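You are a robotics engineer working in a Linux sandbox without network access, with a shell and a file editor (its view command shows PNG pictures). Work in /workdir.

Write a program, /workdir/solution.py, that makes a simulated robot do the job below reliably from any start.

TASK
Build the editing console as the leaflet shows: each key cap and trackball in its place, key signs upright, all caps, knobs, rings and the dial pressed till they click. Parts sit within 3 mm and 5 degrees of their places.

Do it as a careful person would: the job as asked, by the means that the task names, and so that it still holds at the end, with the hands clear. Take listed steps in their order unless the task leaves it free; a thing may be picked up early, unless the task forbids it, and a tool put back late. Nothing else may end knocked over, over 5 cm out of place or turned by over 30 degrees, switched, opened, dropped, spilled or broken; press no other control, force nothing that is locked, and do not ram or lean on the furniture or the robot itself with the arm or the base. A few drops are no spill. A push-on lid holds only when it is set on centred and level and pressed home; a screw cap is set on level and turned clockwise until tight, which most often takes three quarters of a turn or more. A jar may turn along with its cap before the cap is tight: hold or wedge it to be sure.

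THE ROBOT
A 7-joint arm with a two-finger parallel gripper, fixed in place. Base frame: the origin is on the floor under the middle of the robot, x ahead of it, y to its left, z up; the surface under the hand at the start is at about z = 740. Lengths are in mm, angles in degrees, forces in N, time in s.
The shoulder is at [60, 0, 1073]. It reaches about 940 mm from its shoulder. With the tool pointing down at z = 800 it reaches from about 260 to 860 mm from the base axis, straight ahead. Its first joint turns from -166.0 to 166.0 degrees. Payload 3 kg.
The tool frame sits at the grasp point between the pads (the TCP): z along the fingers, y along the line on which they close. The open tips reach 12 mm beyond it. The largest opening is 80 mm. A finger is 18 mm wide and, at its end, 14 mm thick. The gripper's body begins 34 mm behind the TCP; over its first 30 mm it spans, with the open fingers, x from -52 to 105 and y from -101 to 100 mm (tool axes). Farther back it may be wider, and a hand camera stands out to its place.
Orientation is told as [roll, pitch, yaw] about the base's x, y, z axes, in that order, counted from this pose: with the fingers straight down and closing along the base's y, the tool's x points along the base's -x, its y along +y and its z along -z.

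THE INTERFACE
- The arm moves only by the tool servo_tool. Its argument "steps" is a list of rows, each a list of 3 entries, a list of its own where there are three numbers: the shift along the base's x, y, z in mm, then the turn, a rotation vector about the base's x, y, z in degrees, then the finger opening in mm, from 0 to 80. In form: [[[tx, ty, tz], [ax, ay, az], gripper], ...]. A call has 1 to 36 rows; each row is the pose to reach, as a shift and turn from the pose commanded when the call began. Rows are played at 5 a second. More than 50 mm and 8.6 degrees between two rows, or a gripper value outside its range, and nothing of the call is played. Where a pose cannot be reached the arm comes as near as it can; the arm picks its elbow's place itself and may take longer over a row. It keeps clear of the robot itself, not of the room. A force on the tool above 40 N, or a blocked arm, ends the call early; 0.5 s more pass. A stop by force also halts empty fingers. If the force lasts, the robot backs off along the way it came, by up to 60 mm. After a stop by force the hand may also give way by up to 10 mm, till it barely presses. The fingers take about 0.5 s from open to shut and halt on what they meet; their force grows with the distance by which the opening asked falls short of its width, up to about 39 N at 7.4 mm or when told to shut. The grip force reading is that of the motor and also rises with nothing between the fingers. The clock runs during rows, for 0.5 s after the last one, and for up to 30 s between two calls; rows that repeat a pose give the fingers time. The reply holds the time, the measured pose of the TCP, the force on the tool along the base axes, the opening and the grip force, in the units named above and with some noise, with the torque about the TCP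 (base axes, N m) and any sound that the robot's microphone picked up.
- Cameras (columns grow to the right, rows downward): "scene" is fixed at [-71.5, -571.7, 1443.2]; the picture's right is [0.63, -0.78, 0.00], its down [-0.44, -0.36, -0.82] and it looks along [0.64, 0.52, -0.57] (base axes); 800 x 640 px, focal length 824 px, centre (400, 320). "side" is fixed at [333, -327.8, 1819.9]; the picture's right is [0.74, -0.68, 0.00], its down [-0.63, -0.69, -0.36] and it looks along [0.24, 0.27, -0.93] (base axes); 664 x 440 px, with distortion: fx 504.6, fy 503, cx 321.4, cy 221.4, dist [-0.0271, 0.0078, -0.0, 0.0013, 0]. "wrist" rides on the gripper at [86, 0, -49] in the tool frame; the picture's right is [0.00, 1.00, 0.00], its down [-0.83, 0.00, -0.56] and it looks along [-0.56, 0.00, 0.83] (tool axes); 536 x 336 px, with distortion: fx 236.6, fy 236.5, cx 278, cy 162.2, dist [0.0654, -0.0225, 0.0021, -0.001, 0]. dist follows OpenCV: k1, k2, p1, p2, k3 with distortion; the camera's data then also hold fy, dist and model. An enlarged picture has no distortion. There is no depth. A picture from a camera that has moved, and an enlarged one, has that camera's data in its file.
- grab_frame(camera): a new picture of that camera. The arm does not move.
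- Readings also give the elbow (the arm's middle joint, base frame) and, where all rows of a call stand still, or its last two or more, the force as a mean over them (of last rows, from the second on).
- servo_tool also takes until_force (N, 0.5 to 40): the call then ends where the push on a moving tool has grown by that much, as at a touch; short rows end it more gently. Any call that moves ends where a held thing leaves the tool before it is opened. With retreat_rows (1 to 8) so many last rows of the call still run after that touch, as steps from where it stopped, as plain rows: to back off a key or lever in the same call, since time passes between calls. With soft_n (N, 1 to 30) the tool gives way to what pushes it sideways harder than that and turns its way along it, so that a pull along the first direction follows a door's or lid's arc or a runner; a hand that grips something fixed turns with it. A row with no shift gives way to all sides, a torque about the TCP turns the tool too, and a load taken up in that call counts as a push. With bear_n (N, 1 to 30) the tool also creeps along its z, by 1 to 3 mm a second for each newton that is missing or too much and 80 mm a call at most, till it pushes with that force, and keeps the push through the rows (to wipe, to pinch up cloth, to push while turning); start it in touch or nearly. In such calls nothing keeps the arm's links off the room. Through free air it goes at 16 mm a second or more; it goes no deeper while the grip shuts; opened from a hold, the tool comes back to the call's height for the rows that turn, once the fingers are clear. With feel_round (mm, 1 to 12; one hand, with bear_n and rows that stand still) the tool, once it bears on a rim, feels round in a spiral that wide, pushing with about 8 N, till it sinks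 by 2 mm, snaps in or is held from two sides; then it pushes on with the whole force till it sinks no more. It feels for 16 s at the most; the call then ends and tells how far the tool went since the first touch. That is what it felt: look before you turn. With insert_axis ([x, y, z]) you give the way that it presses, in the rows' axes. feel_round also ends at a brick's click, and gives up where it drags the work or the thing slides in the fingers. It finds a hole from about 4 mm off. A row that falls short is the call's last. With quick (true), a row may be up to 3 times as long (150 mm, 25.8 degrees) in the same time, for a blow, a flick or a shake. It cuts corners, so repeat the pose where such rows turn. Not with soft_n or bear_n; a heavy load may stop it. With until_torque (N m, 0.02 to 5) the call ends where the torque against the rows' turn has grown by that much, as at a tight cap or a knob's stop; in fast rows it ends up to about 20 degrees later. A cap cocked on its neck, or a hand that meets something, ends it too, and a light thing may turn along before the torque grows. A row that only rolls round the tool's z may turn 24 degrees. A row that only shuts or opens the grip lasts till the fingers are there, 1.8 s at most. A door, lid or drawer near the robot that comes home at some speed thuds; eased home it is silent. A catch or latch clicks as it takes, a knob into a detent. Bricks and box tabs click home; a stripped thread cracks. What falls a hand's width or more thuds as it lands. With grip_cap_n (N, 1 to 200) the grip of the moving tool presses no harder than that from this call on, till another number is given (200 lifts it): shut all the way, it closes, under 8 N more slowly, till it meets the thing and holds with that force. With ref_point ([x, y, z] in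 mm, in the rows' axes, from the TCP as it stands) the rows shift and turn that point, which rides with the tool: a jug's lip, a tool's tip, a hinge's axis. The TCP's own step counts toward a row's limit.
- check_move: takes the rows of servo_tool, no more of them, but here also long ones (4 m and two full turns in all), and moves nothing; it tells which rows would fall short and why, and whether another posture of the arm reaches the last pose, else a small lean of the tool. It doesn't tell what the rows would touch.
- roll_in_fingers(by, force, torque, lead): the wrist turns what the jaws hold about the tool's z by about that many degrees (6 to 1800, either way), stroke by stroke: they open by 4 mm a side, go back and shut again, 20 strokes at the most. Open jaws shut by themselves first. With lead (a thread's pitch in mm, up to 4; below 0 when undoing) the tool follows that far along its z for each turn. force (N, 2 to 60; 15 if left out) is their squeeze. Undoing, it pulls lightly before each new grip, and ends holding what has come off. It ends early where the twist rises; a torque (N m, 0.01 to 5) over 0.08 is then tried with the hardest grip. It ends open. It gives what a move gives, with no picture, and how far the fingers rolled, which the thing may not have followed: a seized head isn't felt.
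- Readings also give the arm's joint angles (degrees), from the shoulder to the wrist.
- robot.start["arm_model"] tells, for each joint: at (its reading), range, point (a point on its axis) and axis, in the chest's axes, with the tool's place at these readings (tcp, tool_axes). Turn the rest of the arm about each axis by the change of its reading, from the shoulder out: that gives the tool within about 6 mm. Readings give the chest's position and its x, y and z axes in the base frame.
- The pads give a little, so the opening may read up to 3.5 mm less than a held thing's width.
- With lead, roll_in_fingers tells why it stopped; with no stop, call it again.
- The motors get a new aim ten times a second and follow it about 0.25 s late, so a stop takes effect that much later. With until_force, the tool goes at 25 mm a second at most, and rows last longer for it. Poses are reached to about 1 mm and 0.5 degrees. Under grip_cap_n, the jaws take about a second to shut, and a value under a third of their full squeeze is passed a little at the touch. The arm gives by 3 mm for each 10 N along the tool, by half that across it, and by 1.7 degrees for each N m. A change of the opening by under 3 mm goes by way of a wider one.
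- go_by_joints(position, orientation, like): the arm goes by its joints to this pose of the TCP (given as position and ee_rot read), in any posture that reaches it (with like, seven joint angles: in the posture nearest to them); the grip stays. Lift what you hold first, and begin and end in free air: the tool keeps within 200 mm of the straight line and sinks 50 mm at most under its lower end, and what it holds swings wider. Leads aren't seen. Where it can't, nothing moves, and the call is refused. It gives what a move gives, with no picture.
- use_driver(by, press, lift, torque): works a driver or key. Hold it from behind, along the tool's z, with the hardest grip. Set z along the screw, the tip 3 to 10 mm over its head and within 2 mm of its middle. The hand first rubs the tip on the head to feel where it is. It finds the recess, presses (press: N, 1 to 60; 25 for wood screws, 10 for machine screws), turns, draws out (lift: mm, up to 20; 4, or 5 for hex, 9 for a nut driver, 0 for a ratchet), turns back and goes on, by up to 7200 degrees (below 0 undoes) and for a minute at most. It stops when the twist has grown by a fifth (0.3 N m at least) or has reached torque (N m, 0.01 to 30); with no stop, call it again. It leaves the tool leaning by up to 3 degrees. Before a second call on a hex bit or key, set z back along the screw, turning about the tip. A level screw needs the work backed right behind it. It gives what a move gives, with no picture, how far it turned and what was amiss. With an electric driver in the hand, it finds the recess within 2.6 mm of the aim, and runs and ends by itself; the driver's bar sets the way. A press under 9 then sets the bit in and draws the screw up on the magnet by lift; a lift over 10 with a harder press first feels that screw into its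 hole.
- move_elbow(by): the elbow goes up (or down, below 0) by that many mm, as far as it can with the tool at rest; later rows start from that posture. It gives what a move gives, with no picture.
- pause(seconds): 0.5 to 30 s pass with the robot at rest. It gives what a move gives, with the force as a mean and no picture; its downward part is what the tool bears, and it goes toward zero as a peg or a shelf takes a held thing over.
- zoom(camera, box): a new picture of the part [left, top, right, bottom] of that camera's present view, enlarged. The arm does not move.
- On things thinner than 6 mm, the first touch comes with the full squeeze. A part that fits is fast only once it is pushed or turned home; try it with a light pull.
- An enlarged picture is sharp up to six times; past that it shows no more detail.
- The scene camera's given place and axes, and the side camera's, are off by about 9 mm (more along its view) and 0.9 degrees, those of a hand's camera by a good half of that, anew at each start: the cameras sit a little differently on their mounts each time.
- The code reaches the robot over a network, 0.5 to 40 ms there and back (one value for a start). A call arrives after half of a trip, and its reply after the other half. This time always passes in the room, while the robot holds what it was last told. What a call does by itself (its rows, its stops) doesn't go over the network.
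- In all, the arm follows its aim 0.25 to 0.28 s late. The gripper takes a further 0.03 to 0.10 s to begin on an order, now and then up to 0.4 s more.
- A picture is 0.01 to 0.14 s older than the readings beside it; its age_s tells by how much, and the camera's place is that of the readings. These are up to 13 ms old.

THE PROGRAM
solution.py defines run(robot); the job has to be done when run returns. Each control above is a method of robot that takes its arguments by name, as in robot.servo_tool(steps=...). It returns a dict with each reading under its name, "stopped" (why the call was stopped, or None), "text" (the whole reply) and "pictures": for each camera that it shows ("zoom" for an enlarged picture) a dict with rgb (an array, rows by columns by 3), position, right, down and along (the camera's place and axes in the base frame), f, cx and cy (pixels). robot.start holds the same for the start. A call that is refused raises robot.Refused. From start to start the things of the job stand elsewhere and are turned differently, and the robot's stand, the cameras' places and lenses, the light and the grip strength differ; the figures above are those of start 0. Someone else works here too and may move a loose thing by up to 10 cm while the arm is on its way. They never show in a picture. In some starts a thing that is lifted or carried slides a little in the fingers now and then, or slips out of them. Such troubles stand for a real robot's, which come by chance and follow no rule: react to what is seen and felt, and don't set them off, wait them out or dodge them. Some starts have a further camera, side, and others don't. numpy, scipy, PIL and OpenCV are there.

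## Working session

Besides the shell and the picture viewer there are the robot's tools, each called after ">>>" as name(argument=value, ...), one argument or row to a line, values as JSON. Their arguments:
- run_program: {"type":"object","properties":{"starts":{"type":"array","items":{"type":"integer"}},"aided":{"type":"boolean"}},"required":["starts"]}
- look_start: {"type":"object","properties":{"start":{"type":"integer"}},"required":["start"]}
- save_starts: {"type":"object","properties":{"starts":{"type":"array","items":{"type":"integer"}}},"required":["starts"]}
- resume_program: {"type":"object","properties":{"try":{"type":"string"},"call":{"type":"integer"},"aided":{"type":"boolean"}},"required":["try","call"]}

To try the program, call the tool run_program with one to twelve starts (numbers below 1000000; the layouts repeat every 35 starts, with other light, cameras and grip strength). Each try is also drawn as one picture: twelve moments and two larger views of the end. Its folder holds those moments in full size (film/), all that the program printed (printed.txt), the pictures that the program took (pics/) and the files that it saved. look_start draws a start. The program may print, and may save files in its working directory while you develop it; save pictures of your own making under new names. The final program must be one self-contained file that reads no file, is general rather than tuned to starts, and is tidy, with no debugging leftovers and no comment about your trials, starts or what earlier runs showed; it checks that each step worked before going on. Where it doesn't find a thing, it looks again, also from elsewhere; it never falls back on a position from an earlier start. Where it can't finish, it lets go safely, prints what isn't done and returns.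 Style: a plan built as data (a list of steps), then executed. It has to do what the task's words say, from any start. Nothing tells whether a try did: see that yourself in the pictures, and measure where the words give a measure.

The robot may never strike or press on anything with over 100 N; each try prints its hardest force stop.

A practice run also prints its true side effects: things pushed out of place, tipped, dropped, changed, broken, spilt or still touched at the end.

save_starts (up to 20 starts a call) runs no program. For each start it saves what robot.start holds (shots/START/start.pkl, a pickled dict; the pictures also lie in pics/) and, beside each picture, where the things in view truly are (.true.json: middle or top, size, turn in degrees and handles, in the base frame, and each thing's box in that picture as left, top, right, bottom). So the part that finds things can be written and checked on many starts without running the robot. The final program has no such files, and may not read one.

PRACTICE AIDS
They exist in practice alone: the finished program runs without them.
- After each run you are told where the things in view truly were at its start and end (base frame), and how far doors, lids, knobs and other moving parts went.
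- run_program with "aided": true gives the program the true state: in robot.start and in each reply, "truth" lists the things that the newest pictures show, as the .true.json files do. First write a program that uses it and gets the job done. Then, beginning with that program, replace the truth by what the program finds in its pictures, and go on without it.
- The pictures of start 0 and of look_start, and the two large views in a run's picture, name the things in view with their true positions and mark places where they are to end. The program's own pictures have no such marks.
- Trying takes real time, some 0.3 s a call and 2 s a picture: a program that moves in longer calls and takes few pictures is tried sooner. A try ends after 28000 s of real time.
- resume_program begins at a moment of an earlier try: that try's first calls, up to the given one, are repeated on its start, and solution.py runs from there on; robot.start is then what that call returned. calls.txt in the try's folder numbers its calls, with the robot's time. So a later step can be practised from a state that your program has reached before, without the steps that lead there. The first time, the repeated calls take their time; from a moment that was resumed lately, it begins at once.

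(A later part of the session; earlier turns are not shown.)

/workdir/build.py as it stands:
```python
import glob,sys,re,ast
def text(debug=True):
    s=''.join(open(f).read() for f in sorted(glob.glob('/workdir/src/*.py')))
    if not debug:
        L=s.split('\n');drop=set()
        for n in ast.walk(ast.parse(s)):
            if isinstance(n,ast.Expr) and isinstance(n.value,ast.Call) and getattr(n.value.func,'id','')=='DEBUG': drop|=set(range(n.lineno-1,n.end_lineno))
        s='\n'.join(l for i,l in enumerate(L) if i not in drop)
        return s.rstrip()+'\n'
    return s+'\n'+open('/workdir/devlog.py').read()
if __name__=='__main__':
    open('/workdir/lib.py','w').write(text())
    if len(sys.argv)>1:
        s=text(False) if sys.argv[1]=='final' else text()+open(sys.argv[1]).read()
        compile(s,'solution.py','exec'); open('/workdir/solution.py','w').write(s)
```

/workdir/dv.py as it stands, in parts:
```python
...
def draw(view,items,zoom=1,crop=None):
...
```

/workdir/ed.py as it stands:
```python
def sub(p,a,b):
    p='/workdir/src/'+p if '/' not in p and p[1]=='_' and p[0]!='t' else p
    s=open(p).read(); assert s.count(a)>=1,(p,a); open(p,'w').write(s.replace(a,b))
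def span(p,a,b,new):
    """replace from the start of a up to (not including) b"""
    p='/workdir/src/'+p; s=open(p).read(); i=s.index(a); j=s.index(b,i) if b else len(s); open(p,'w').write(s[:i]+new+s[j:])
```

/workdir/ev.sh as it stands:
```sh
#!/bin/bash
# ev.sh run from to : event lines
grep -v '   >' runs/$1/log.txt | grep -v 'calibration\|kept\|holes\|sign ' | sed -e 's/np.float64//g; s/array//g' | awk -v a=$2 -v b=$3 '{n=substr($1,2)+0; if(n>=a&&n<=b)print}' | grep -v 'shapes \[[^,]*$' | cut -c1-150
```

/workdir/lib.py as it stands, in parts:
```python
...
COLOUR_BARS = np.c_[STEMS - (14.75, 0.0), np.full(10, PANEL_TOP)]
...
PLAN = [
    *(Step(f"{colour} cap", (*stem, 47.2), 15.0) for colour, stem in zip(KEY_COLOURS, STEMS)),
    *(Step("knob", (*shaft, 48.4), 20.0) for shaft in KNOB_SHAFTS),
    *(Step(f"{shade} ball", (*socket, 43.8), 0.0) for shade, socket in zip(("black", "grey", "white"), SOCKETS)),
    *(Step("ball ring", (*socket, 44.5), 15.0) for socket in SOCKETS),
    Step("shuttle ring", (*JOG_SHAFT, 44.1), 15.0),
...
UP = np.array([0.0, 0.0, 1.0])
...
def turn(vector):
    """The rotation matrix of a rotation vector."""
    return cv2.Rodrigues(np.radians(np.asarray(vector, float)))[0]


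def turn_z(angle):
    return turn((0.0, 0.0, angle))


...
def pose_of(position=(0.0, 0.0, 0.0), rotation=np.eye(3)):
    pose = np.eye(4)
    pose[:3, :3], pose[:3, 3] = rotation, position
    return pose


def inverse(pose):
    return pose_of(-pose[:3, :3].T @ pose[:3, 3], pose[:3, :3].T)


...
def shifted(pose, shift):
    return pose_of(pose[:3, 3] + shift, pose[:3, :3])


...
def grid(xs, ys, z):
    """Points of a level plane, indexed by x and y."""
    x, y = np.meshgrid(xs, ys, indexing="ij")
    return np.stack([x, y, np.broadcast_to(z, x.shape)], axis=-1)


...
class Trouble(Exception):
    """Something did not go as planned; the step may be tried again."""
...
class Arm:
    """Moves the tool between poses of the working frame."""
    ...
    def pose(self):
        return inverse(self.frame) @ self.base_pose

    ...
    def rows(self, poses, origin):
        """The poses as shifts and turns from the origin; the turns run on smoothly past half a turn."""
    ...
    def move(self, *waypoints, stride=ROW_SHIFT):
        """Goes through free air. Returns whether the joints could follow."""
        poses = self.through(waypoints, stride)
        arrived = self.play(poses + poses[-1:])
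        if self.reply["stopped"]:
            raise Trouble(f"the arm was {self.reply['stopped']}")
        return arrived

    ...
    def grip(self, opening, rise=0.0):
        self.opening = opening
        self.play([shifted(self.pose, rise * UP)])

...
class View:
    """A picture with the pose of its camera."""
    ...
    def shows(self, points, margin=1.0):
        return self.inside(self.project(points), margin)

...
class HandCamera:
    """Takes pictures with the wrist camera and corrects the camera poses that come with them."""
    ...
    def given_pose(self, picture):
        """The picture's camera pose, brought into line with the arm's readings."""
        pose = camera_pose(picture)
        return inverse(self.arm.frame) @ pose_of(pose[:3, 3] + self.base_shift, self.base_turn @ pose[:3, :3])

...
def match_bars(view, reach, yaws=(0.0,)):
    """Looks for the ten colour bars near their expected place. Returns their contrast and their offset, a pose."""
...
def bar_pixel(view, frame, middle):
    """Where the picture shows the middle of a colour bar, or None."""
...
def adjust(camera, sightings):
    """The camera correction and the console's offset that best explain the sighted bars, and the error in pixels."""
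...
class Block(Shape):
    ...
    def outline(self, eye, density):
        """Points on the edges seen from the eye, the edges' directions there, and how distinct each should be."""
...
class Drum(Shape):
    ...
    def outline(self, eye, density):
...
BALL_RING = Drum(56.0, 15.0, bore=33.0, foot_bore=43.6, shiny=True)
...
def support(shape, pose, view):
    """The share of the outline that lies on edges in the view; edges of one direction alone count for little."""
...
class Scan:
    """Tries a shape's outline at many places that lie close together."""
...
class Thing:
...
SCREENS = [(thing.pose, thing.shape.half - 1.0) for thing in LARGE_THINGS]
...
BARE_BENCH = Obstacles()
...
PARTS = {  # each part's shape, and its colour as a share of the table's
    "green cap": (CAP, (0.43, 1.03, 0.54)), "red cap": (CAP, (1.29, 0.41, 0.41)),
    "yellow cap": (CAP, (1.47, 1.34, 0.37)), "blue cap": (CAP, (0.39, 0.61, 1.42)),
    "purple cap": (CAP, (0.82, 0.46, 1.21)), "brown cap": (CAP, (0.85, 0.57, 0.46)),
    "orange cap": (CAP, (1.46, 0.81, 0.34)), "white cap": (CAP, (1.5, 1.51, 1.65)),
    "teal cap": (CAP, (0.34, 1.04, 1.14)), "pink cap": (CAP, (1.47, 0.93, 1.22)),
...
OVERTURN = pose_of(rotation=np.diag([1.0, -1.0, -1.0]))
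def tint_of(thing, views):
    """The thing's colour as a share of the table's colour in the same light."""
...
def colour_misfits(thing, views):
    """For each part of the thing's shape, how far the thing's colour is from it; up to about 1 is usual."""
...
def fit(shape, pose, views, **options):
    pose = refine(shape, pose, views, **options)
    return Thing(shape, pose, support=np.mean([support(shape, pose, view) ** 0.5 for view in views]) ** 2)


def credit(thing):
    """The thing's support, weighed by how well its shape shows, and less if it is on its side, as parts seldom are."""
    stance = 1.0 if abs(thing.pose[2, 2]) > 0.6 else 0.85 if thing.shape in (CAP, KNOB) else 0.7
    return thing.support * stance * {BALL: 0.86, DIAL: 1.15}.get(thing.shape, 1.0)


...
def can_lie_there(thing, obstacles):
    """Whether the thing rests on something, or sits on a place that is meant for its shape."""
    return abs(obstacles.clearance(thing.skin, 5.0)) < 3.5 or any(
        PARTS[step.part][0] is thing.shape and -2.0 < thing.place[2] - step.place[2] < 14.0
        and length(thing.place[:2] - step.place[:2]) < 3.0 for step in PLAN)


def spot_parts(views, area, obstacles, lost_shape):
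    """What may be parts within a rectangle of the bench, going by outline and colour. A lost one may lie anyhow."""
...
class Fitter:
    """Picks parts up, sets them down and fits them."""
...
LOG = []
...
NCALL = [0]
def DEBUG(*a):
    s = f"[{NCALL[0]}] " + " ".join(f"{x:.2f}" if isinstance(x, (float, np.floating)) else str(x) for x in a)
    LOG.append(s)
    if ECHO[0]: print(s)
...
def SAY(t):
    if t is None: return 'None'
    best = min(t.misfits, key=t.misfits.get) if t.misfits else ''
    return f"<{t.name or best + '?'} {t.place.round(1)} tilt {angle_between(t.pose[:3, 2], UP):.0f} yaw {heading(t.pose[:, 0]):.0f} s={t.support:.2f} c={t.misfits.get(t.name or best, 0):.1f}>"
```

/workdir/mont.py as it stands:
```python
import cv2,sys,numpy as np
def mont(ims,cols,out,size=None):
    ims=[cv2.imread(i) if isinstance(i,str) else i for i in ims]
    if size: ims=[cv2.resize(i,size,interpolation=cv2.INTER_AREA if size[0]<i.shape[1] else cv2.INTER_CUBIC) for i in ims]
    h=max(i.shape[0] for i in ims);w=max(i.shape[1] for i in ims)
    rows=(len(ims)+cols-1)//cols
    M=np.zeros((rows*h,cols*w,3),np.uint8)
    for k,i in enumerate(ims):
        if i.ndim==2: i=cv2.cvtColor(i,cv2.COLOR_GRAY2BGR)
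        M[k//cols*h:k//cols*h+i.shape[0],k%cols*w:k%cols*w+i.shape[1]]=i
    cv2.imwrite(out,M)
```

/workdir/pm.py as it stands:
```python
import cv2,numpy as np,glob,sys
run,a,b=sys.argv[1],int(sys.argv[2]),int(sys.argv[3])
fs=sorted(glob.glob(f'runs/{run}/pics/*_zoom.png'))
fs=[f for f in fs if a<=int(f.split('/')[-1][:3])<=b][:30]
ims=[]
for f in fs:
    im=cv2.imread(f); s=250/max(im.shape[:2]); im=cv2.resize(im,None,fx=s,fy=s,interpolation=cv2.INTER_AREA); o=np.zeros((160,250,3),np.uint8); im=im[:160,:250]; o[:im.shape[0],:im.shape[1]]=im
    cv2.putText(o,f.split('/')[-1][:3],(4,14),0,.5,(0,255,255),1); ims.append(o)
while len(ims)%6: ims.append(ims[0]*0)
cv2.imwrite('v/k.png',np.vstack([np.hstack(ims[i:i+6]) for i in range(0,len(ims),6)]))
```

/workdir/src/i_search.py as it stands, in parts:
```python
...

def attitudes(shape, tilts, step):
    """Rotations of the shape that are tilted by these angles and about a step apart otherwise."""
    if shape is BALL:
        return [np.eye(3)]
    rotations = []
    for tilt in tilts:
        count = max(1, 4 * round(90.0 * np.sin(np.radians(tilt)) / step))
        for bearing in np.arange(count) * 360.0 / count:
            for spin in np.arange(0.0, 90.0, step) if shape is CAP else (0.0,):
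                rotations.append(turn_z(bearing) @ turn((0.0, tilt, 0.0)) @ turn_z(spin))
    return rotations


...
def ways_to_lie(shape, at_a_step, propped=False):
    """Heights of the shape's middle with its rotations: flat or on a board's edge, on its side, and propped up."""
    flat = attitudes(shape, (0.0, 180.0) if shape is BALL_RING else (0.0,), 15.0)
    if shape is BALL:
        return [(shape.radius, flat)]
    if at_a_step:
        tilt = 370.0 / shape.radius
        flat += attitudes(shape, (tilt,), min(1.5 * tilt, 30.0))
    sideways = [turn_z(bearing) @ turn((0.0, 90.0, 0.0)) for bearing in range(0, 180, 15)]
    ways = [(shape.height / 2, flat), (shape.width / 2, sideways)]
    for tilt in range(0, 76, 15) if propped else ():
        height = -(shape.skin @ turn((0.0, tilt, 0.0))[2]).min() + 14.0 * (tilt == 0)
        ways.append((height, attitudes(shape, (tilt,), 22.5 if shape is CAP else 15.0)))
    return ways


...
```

View /workdir/v/k.png

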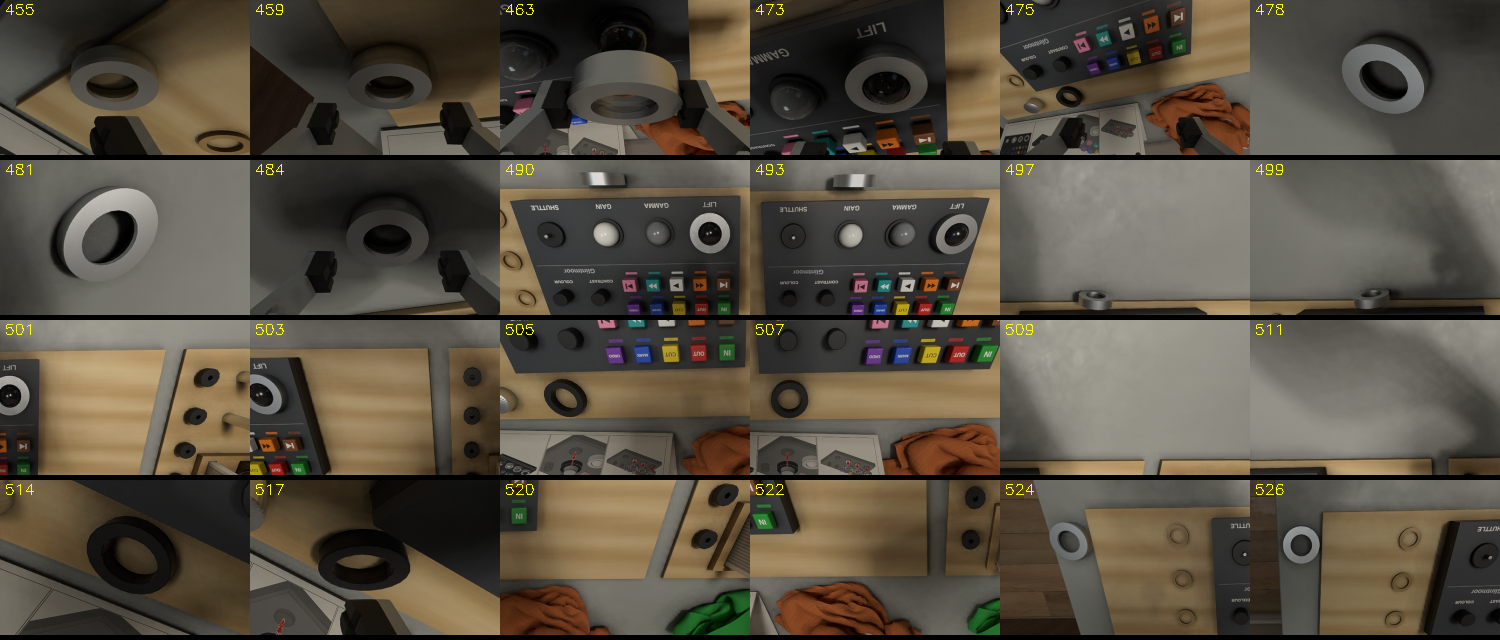

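```bash
cd /workdir && cat > off.py <<'E'
from dv import *
import types,os
def pic(run,n):
    p=json.load(open(f'runs/{run}/pics/{n:03d}_zoom.json')); p['rgb']=cv2.imread(f'runs/{run}/pics/{n:03d}_zoom.png')[...,::-1].copy(); return p
def nums(run): return sorted(int(os.path.basename(f).split('_')[0]) for f in glob.glob(f'runs/{run}/pics/*_zoom.png'))
def camera_for(run,green,yaw):
    frame=pose_of((*green,740.),turn_z(yaw))@pose_of((-71,-135,0))
    cam=HandCamera.__new__(HandCamera); cam.arm=types.SimpleNamespace(frame=frame); cam.base_shift,cam.base_turn,cam.correction=np.zeros(3),np.eye(3),np.eye(4)
    S=[];offset=np.eye(4)
    for n in nums(run)[1:10]:
        p=pic(run,n); view=View(p,inverse(offset)@cam.given_pose(p)@cam.correction); slip=match_bars(view,16.)[1]
        px=[(b,x) for b in COLOUR_BARS if (x:=bar_pixel(view,slip,b)) is not None]
        if len(px)>=4: S.append((p,*map(np.array,zip(*px)))); cam.correction,offset,e=adjust(cam,S)
    cam.arm.frame=frame@offset
    return lambda n:(lambda p:View(p,cam.given_pose(p)@cam.correction,SCREENS))(pic(run,n))
E
python3 build.py && python3 - <<'E'
from off import *
run='032_start111'; W=camera_for(run,(783,106),0); print(LOG[-1])
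P=np.array((-120,-31,27.))
ns=[n for n in nums(run) if n>=490 and W(n).shows(P[None]).all()]
print([(n,W(n).eye.round()) for n in ns])
vs=[W(n) for n in ns]
best=None
for t in (70,80,90,100,110,-70,-80,-90,-100,-110):
    th=fit(BALL_RING,pose_of(P,turn((0,t,0))),vs)
    if best is None or th.support>best.support: best=th
print(SAY(best),best.pose[:3,2],[round(support(BALL_RING,best.pose,v),2) for v in vs], colour_misfits(best,vs[:2]))
ims=[draw(v,[(BALL_RING,best.pose)],3,(P,50)) for v in vs]
while len(ims)%6: ims.append(ims[0]*0)
cv2.imwrite('v/k.png',np.vstack([np.hstack(ims[i:i+6]) for i in range(0,len(ims),6)]))
E
```

```text
[0] calibration [-0.11  3.88  0.44  0.24 -0.37  0.46  2.17 -2.2  -0.14 -0.08] 0.15 [8, 7, 10, 9, 7, 10, 10, 10]
[(490, array([-120.,  135.,  388.])), (493, array([-117., -134.,  393.])), (497, array([-264., -136.,  388.])), (499, array([-268.,  134.,  390.])), (569, array([-67., 125., 138.])), (578, array([-72., 124., 155.])), (606, array([-119., -132.,  389.])), (608, array([-119.,  134.,  390.])), (624, array([-268., -139.,  390.])), (626, array([-267.,  137.,  388.])), (714, array([-119.,  -68.,  290.])), (716, array([-115.,  205.,  290.])), (742, array([-117.,   66.,  289.])), (744, array([-121., -201.,  291.])), (754, array([-267.,  -67.,  289.])), (758, array([-265.,  199.,  293.])), (766, array([-117.,  -64.,  291.])), (777, array([-267.,   69.,  292.])), (779, array([-266., -203.,  292.])), (805, array([-267., -337.,  290.])), (807, array([-267.,  -63.,  286.]))]
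<? [-121.8  -29.9   26.1] tilt 90 yaw -180 s=0.68 c=0.0> [-1.    0.01 -0.01] [0.66, 0.73, 0.71, 0.69, 0.75, 0.58, 0.74, 0.65, 0.68, 0.69, 0.63, 0.77, 0.63, 0.65, 0.66, 0.74, 0.77, 0.57, 0.75, 0.76, 0.58] {'ball ring': np.float64(1.429861603766922)}
```

View /workdir/v/k.png

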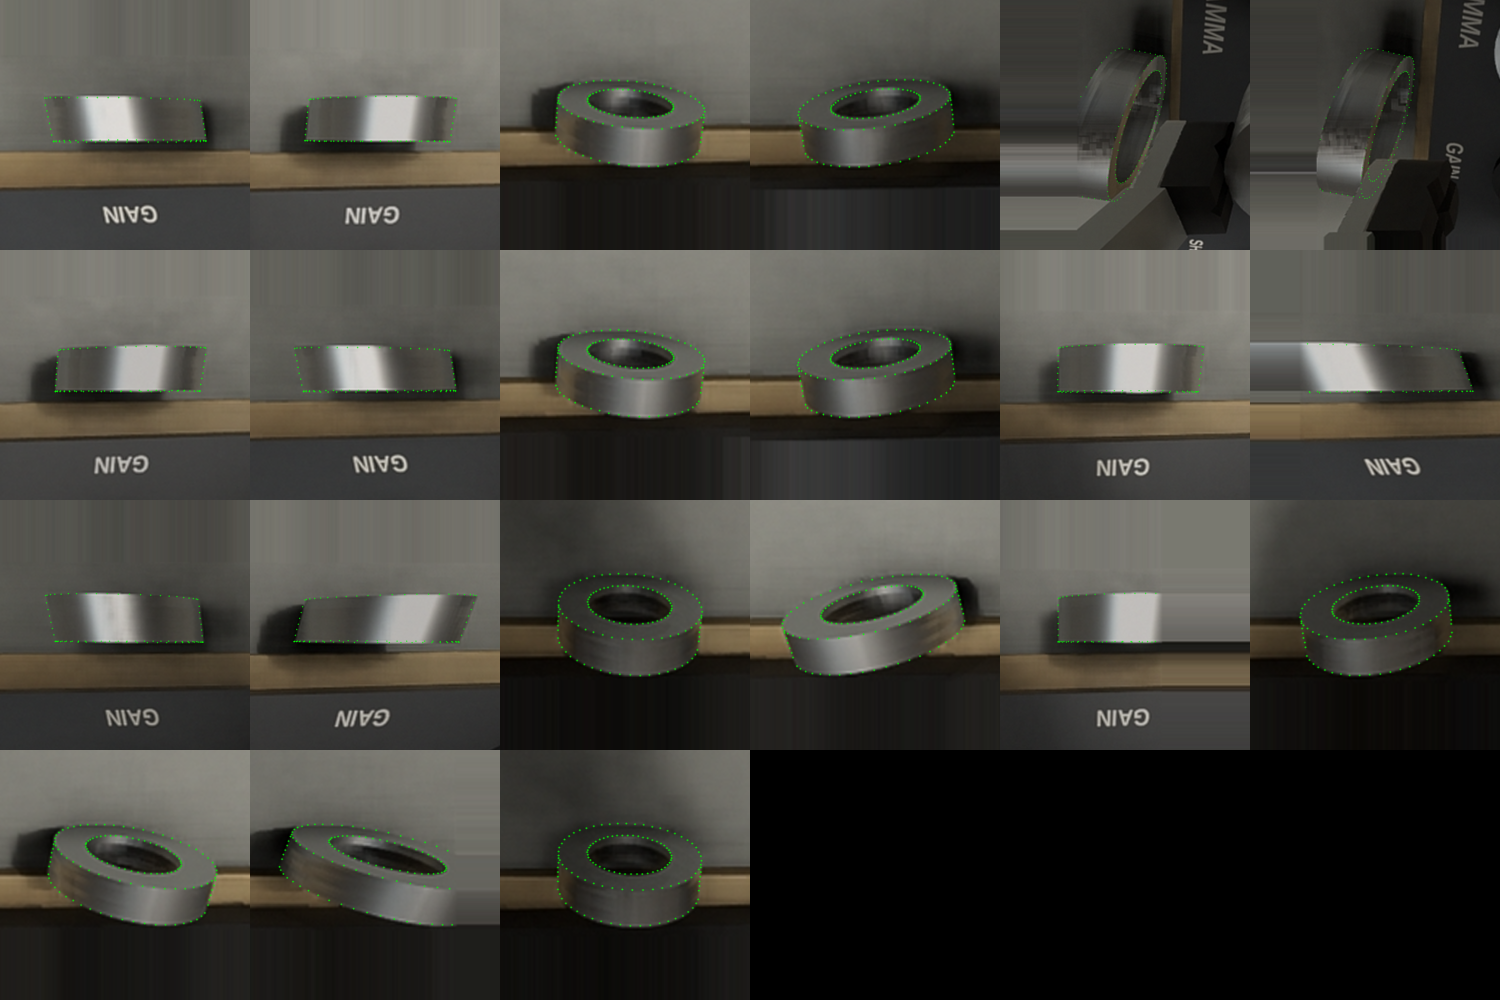

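```bash
cd /workdir && python3 - <<'E'
from off import *
run='032_start111'; W=camera_for(run,(783,106),0)
T=pose_of((-121.8,-29.9,26.1),turn((0,-90,0)))
for pair in ((497,499),(624,626),(754,758),(777,779)):
    vs=[W(n) for n in pair]
    th=fit(BALL_RING,T,vs); print(pair,SAY(th),'credit',round(credit(th),2),colour_misfits(th,vs),tint_of(th,vs),can_lie_there(th,BARE_BENCH))
    plane=grid(np.arange(-160,-115,.9),np.arange(-50,0,.9),28.).reshape(-1,3)
    sc=Scan(vs,plane)
    print([ (round(l,2),p[:3,3].round(),p[:3,2].round(1)) for l,p in [sc.best(BALL_RING,[turn_z(b)@turn((0,90,0)) for b in r])[0] for r in (range(0,180,15),range(180,360,15))]])
    print([SAY(t) for t in spot_parts(vs,(-200,-115,-80,20),BARE_BENCH,BALL_RING)])
E
```

```text
(497, 499) <? [-121.9  -30.    25.8] tilt 90 yaw -0 s=0.72 c=0.0> credit 0.51 {'ball ring': np.float64(1.4757370524187627)} [0.75 0.71 0.71] True
[(np.float64(0.6), array([-123.,  -29.,   28.]), array([1., 0., 0.])), (np.float64(0.77), array([-123.,  -29.,   28.]), array([-1.,  0.,  0.]))]
[]
(624, 626) <? [-121.9  -29.7   26.1] tilt 90 yaw -0 s=0.70 c=0.0> credit 0.49 {'ball ring': np.float64(1.402149247556595)} [0.73 0.7  0.7 ] True
[(np.float64(0.54), array([-122.,  -30.,   28.]), array([1., 0., 0.])), (np.float64(0.72), array([-122.,  -29.,   28.]), array([-1.,  0.,  0.]))]
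[]
(754, 758) <? [-122.   -29.9   26.2] tilt 90 yaw 120 s=0.70 c=0.0> credit 0.49 {'ball ring': np.float64(1.4342567857531352)} [0.85 0.82 0.8 ] True
[(np.float64(0.52), array([-122.,  -29.,   28.]), array([1., 0., 0.])), (np.float64(0.72), array([-123.,  -29.,   28.]), array([-1.,  0.,  0.]))]
[]
(777, 779) <? [-121.8  -29.9   25.8] tilt 90 yaw -0 s=0.67 c=0.0> credit 0.47 {'ball ring': np.float64(1.493077130592084)} [0.88 0.83 0.81] True
[(np.float64(0.49), array([-122.,  -29.,   28.]), array([1., 0., 0.])), (np.float64(0.65), array([-122.,  -29.,   28.]), array([-1.,  0.,  0.]))]
[]
```

```bash
cd /workdir && cat t_job2.py | head -30; python3 - <<'E'
from ed import *
sub('i_search.py','''                rotations.append(turn_z(bearing) @ turn((0.0, tilt, 0.0)) @ turn_z(spin))
    return rotations
''','''                rotations.append(turn_z(bearing) @ turn((0.0, tilt, 0.0)) @ turn_z(spin))
    return either_way_up(shape, rotations)
''')
sub('i_search.py','''def attitudes(shape, tilts, step):''','''def either_way_up(shape, rotations):
    """The rotations, and their overturned twins for the one shape whose top and foot differ in outline."""
    return rotations + [rotation @ OVERTURN[:3, :3] for rotation in rotations if shape is BALL_RING]


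def attitudes(shape, tilts, step):''')
sub('i_search.py','attitudes(shape, (0.0, 180.0) if shape is BALL_RING else (0.0,), 15.0)','attitudes(shape, (0.0,), 15.0)')
sub('i_search.py','(shape.width / 2, sideways)]','(shape.width / 2, either_way_up(shape, sideways))]')
E
python3 build.py && python3 - <<'E'
from off import *
run='032_start111'; W=camera_for(run,(783,106),0)
for pair in ((497,499),(624,626),(754,758),(777,779)):
    vs=[W(n) for n in pair]; t=time.time()
    print([SAY(t) for t in spot_parts(vs,(-200,-115,-80,20),BARE_BENCH,BALL_RING)],time.time()-t)
E
cat rg.py | head -30
```

```text
_run=run
def run(robot):
    robot=Tap(robot); _fc=find_console
    def fc(arm,cam): _fc(arm,cam); KEPT.append((0,'frame',(arm.frame,cam.mount,arm.base_shoulder),[])); EXTRA(arm,cam)
    _run.__globals__['find_console']=fc
    try: _run(robot)
    finally:
        print('; '.join(l.replace('TROUBLE the ','')[:48] for l in LOG if 'TROUBLE' in l)[:300], *[f'{k}={n}' for k in ('AGAIN','FELT','PRESSED HOME',"'pop",'thud','leant') if (n:=sum(k in l for l in LOG))]); robot.done()
def EXTRA(arm,cam): pass
def EXTRA(arm,cam):
    s=Scout(arm,cam); k=int(abs(arm.frame[0,3]))%3
    for st in (PLAN[12+k],):
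        t=Thing(PARTS[st.part][0],pose_of(st.place)); s.parts.append(t); DEBUG('PHANTOM',SAY(s.examine(t,'black ball')))
['<ball ring? [-122.   -30.    25.9] tilt 90 yaw 180 s=0.72 c=1.5>'] 1.3557546138763428
['<ball ring? [-121.9  -29.7   26.1] tilt 90 yaw 180 s=0.70 c=1.4>'] 1.3833792209625244
['<ball ring? [-122.   -29.9   26.2] tilt 90 yaw 1 s=0.70 c=1.4>'] 1.235891342163086
['<ball ring? [-121.8  -29.9   25.9] tilt 90 yaw 180 s=0.67 c=1.5>'] 1.4188287258148193
from dv import *
import sys,multiprocessing as mp
def job(run):
    cv2.setNumThreads(1)
    K=pickle.load(open(run+'/kept.pkl','rb')); out=[];cnt=0
    old={int(m[2]):m[1] for l in open(run+'/log.txt') if (m:=re.search(r'examine .* -> (.*) #(\d+)',l))}
    for i,(n,k,w,vs) in enumerate(K):
        if k!='examine': continue
        s=re.search(r's=([\d.]+)',old[i])
        if s and float(s[1])>=.72: continue
        cnt+=1
        t=recognise(Thing(PART_SHAPES[w[0]],w[1]),[V(p) for p in vs],BARE_BENCH,PARTS)
        was=K[i+1][2][0] if i+1<len(K) and K[i+1][1]=='identify' else None
        now=t and PART_SHAPES.index(t.shape)
        if was!=now: out.append(f'{run[5:]} #{i} was {was} {old[i]} now {now} {SAY(t)}')
    return cnt,out
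if __name__=='__main__':
    R=mp.Pool(2).map(job,sorted(glob.glob(sys.argv[1])),1); print(sum(r[0] for r in R)); print('\n'.join(l for r in R for l in r[1]))
```

```bash
cd /workdir && python3 - <<'E'
import pickle
d=pickle.load(open('shots/0/start.pkl','rb')); print(d['arm_model']['point'][0])
open('t_res.py','w').write(open('t_job.py').read()+f'''
SKIP=16
_co=Fitter.carry_out
def co(self,step):
    if any(step is s for s in PLAN[:SKIP]): return
    return _co(self,step)
Fitter.carry_out=co
_fi=Fitter.__init__
def fi(self,scout):
    _fi(self,scout)
    for st in PLAN[:SKIP]:
        t=Thing(PARTS[st.part][0],pose_of(st.place),name=st.part,fitted=True); scout.parts.append(t)
        if st.push: self.pressed.append((t,st)); self.arm.clicks+=1
Fitter.__init__=fi
_ai=Arm.__init__
def ai(self,robot):
    robot.start.setdefault('arm_model',dict(point=[{list(d['arm_model']['point'][0])}])); robot.start.setdefault('pictures',{{}}); _ai(self,robot)
    self.move(shifted(self.pose,200*UP))
Arm.__init__=ai
''')
E
python3 build.py t_res.py
```

```text
[60.0, 0.0, 0.0]
```

>>> resume_program(
  try="032_start111",
  call=443,
)

```text
start 111: the program ran to its end; ended at 882 s after 222 calls; force stops 0; side effects: none; picture: runs/033_start111/film.png
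truly, at the start (base frame, mm): black trackball middle [704.0, -336.0, 766.0], turned -88.0 degrees; grey trackball middle [664.0, -274.0, 766.0], turned 180.0 degrees; white trackball middle [562.0, -19.0, 757.0], turned 82.0 degrees; green key cap middle [695.0, 245.0, 755.0], turned -68.0 degrees; red key cap middle [884.0, 103.0, 755.0], turned 139.0 degrees; yellow key cap middle [828.0, 281.0, 755.0], turned 77.0 degrees; blue key cap middle [658.0, 166.0, 755.0], turned 21.0 degrees; purple key cap middle [595.0, 312.0, 751.0], turned 101.0 degrees; brown key cap middle [634.0, 336.0, 750.0], turned 159.0 degrees; orange key cap middle [875.0, -2.0, 755.0], turned 57.0 degrees; white key cap middle [618.0, 254.0, 755.0], turned 92.0 degrees; teal key cap middle [792.0, 240.0, 755.0], turned 37.0 degrees; pink key cap middle [502.0, 317.0, 746.0], turned -62.0 degrees; silver ball ring middle [652.0, -412.0, 747.0], turned 13.0 degrees; silver ball ring middle [470.0, -213.0, 747.0], turned 59.0 degrees; silver ball ring middle [788.0, -361.0, 756.0], turned 102.0 degrees
truly, at the end (base frame, mm): black trackball middle [664.0, 87.0, 784.0], turned -84.0 degrees; grey trackball middle [665.0, 13.0, 784.0], turned -180.0 degrees; white trackball middle [666.0, -61.0, 784.0], turned 82.0 degrees; green key cap middle [783.0, 106.0, 788.0], turned -90.0 degrees; red key cap middle [783.0, 70.0, 788.0], turned -90.0 degrees; yellow key cap middle [783.0, 34.0, 788.0], turned -90.0 degrees; blue key cap middle [784.0, -2.0, 788.0], turned -89.0 degrees; purple key cap middle [784.0, -38.0, 788.0], turned -90.0 degrees; brown key cap middle [741.0, 106.0, 788.0], turned -90.0 degrees; orange key cap middle [741.0, 70.0, 788.0], turned -89.0 degrees; white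 key cap middle [741.0, 34.0, 787.0], turned -90.0 degrees; teal key cap middle [742.0, -2.0, 788.0], turned -91.0 degrees; pink key cap middle [742.0, -38.0, 788.0], turned -90.0 degrees; silver ball ring middle [665.0, 13.0, 785.0], turned 13.0 degrees; silver ball ring middle [665.0, -61.0, 785.0], turned -87.0 degrees; silver ball ring middle [664.0, 87.0, 785.0], turned 101.0 degrees
The console is built.
[117] hand met something above the ball ring AGAIN=2 FELT=1 move_elbow=5  at its end=1
real 374 cpu 73
```

```bash
cd /workdir && ./ev.sh 033_start111 40 190 | grep -v 'survey\|examine' | cut -c1-140
```

```text
[64] DONE green cap
[64] DONE red cap
[64] DONE yellow cap
[64] DONE blue cap
[64] DONE purple cap
[64] DONE brown cap
[64] DONE orange cap
[64] DONE white cap
[64] DONE teal cap
[64] DONE pink cap
[64] DONE knob
[64] DONE knob
[64] DONE black ball
[64] DONE grey ball
[64] DONE white ball
[64] DONE ball ring
[68] is <ball ring [ -66.2 -381.3    7.5] tilt 0 yaw -0 s=0.80 c=0.7> True 2 #11
[69] grasp [0. 0. 8.] pitch 0.00 (([-0.,  0.,  0.]), (74.99765342020672)) 65.00
[71] sees ball ring [0.13 0.03 0.  ] 0.00 0.81 #12
[75] in hand [ 0.   -0.39 -0.06] 0.0 s=0.73; [-0.43 -0.4   0.18] -0.2 s=0.77;  #13
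[77] touch [0.   0.04 0.09]
[79] pressed True [0.1  0.04 0.09]
[82] sees ball ring [0.17 0.18 0.  ] 0.00 0.88 #14
[82] DONE ball ring
[87] is <shuttle ring [ 141.6 -117.1   16. ] tilt 0 yaw 0 s=0.80 c=1.1> True 2 #16
[110] is <ball ring [-120.6  -28.7   28. ] tilt 90 yaw -180 s=0.76 c=1.3> True 2 #22
[112] grasp [0. 0. 8.] pitch 53.69 (([ -1.16, -35.98,   0.  ]), (-1.8239489808545448)) 65.00
[116] sees ball ring [-1.25  0.14  0.  ] 0.01 0.46 #23
[117] TROUBLE the hand met something above the ball ring
[123] shapes [(0.69), None, (0.2)]
[123] is <ball ring [-120.9  -28.4   28.1] tilt 89 yaw 178 s=0.69 c=0.9> True 2 #25
[126] grasp [0. 0. 8.] pitch 53.15 (([ 11.4 , -36.88,   0.  ]), (-7.320186844079697)) 65.00
[128] sees ball ring [-1.03 -0.14  0.  ] 0.05 0.43 #26
[133] aside [-180.  -45.    0.] True ((48.0), 0.0, (5.145925853122698)) (([ 41.57, -24.  ,   0.  ]), (-119.99999997790796))
[137] AGAIN ball ring
[142] is <ball ring [-177.3  -39.1    7.5] tilt 0 yaw -0 s=0.83 c=0.5> True 2 #28
[143] grasp [0. 0. 8.] pitch 0.00 (([-0.,  0.,  0.]), (-90.00418683070087)) 65.00
[146] sees ball ring [-0.04  0.24  0.  ] 0.00 0.75 #29
[150] in hand [0.   0.15 0.16] 0.0 s=0.70; [0.05 0.17 0.14] 0.6 s=0.71;  #30
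[152] touch [-0.05  0.19  0.2 ]
[154] pressed True [-0.05  0.19  0.1 ]
[157] sees ball ring [-0.15  0.53  0.  ] 0.00 0.88 #31
[157] DONE ball ring
[162] is <shuttle ring [ 141.7 -116.7   16.3] tilt 0 yaw 90 s=0.84 c=0.7> True 2 #33
[164] grasp [0. 0. 8.] pitch -6.00 (([-1.57, -5.79,  0.  ]), (-15.154560069477721)) 66.00
[167] sees shuttle ring [-0.35 -0.36  0.  ] 0.00 0.65 #34
[172] in hand [ 0.   -0.06  0.33] 0.0 s=0.65; [ 0.45 -0.18  0.13] 0.2 s=0.67;  #35
[175] touch [-0.27  0.46  0.08]
[177] pressed True [-0.07  0.35 -0.02]
[180] sees shuttle ring [-0.32  0.29  0.  ] 0.00 0.76 #36
[180] DONE shuttle ring
[185] is <dial [ 140.4 -216.9   20. ] tilt 0 yaw 1 s=0.55 c=0.7> True 2 #38
[187] grasp [ 0.  0. 14.] pitch -18.00 (([ -4.49, -17.43,   0.  ]), (-14.458324633650168)) 45.00
[189] sees dial [-1.16  0.11  0.  ] 0.10 0.44 #39
```

```bash
cd /workdir && grep -E '^\[11[3-8]\]' runs/033_start111/log.txt | cut -c1-330; sed -n 1,60p t_drop.py | tail -18 >/dev/null
```

```text
[113]    > servo_tool 2 [  0.7   2.  -10.5]  t 746.00 [590.0, -60.0, 798.1] [-0.2, -36.0, -1.0] F [-0.5, 0.2, 0.2] w 64.60 0.00 q [-20.7, 33.6, 13.3, 144.5, 2.2, -33.0, -13.0]  
[114]    > servo_tool 2 [-1.7 -0.  -0.4]  t 747.70 [587.7, -59.1, 797.9] [0.3, -35.6, -1.3] F [-0.8, 0.8, 0.3] w 64.60 0.10 q [-21.1, 33.4, 13.7, 144.9, 1.8, -32.6, -12.7]  
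[115]    > servo_tool 2 [ 0.6 -0.9 -0.2]  t 748.60 [588.6, -59.9, 797.8] [0.2, -35.6, -1.2] F [-0.2, 0.3, -0.1] w 64.60 0.00 q [-21.2, 33.4, 13.7, 144.7, 1.7, -32.5, -12.7]  
[116] sees ball ring [-1.25  0.14  0.  ] 0.01 0.46 #23
[117]    > servo_tool 7 [ -0.3  -0.2 -23.1] {'until_force': 5.0} t 749.60 [588.6, -59.9, 794.4] [0.2, -35.6, -1.2] F [-0.6, -0.4, 0.7] w 64.60 0.00 q [-21.1, 34.0, 13.5, 144.5, 1.7, -32.9, -12.8]  {'out of reach, approached as far as the arm can': 'row 2 (row 2: joint 6 at its end (1 is at the shoulder); short by 4.0 mm and 0.0 
[117] TROUBLE the hand met something above the ball ring
[118]    > servo_tool 3 [-0.  -0.1 48.8]  t 750.70 [588.8, -59.8, 844.1] [0.2, -35.6, -1.3] F [0.8, 0.3, 0.1] w 64.60 0.10 q [-22.7, 24.5, 15.2, 147.9, 1.0, -26.8, -10.7]  
```

```bash
cd /workdir && cat t_job.py > t_drop2.py && cat >> t_drop2.py <<'E'

import random
_send=Arm.send; DROP=[None]; _hover=Fitter.hover; DROPPED=Counter()
def hover(self,step):
    if not DROPPED: random.seed(int(self.arm.frame[0,3]*1000)); DROPPED[0]=1
    DROP[0]=step if DROPPED[step]<2 and not step.part.endswith('ball') else None
    try: return _hover(self,step)
    finally: DROP[0]=None
def send(self,rows,**o):
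    if DROP[0] and len(rows)>4:
        k=random.randrange(2,len(rows)-1); rows=[list(r) for r in rows[:k+2]]
        for r in rows[k:]: r[2]=min(80.,self.width+12)
        _send(self,rows,**o); DEBUG('DROP',DROP[0].part,self.pose[:3,3]); DROPPED[DROP[0]]+=1; DROP[0]=None; self.grip(0.0)
        raise Trouble('the D')
    return _send(self,rows,**o)
Fitter.hover=hover; Arm.send=send
_co=Fitter.carry_out
def co(self,step):
    if any(step is s for s in PLAN[2:10]): return
    try: return _co(self,step)
    except Trouble as t: print('FAILED',NCALL[0],t); DEBUG('FAILED',t)
Fitter.carry_out=co
E
python3 build.py t_drop2.py
```

```text
(no output)
```

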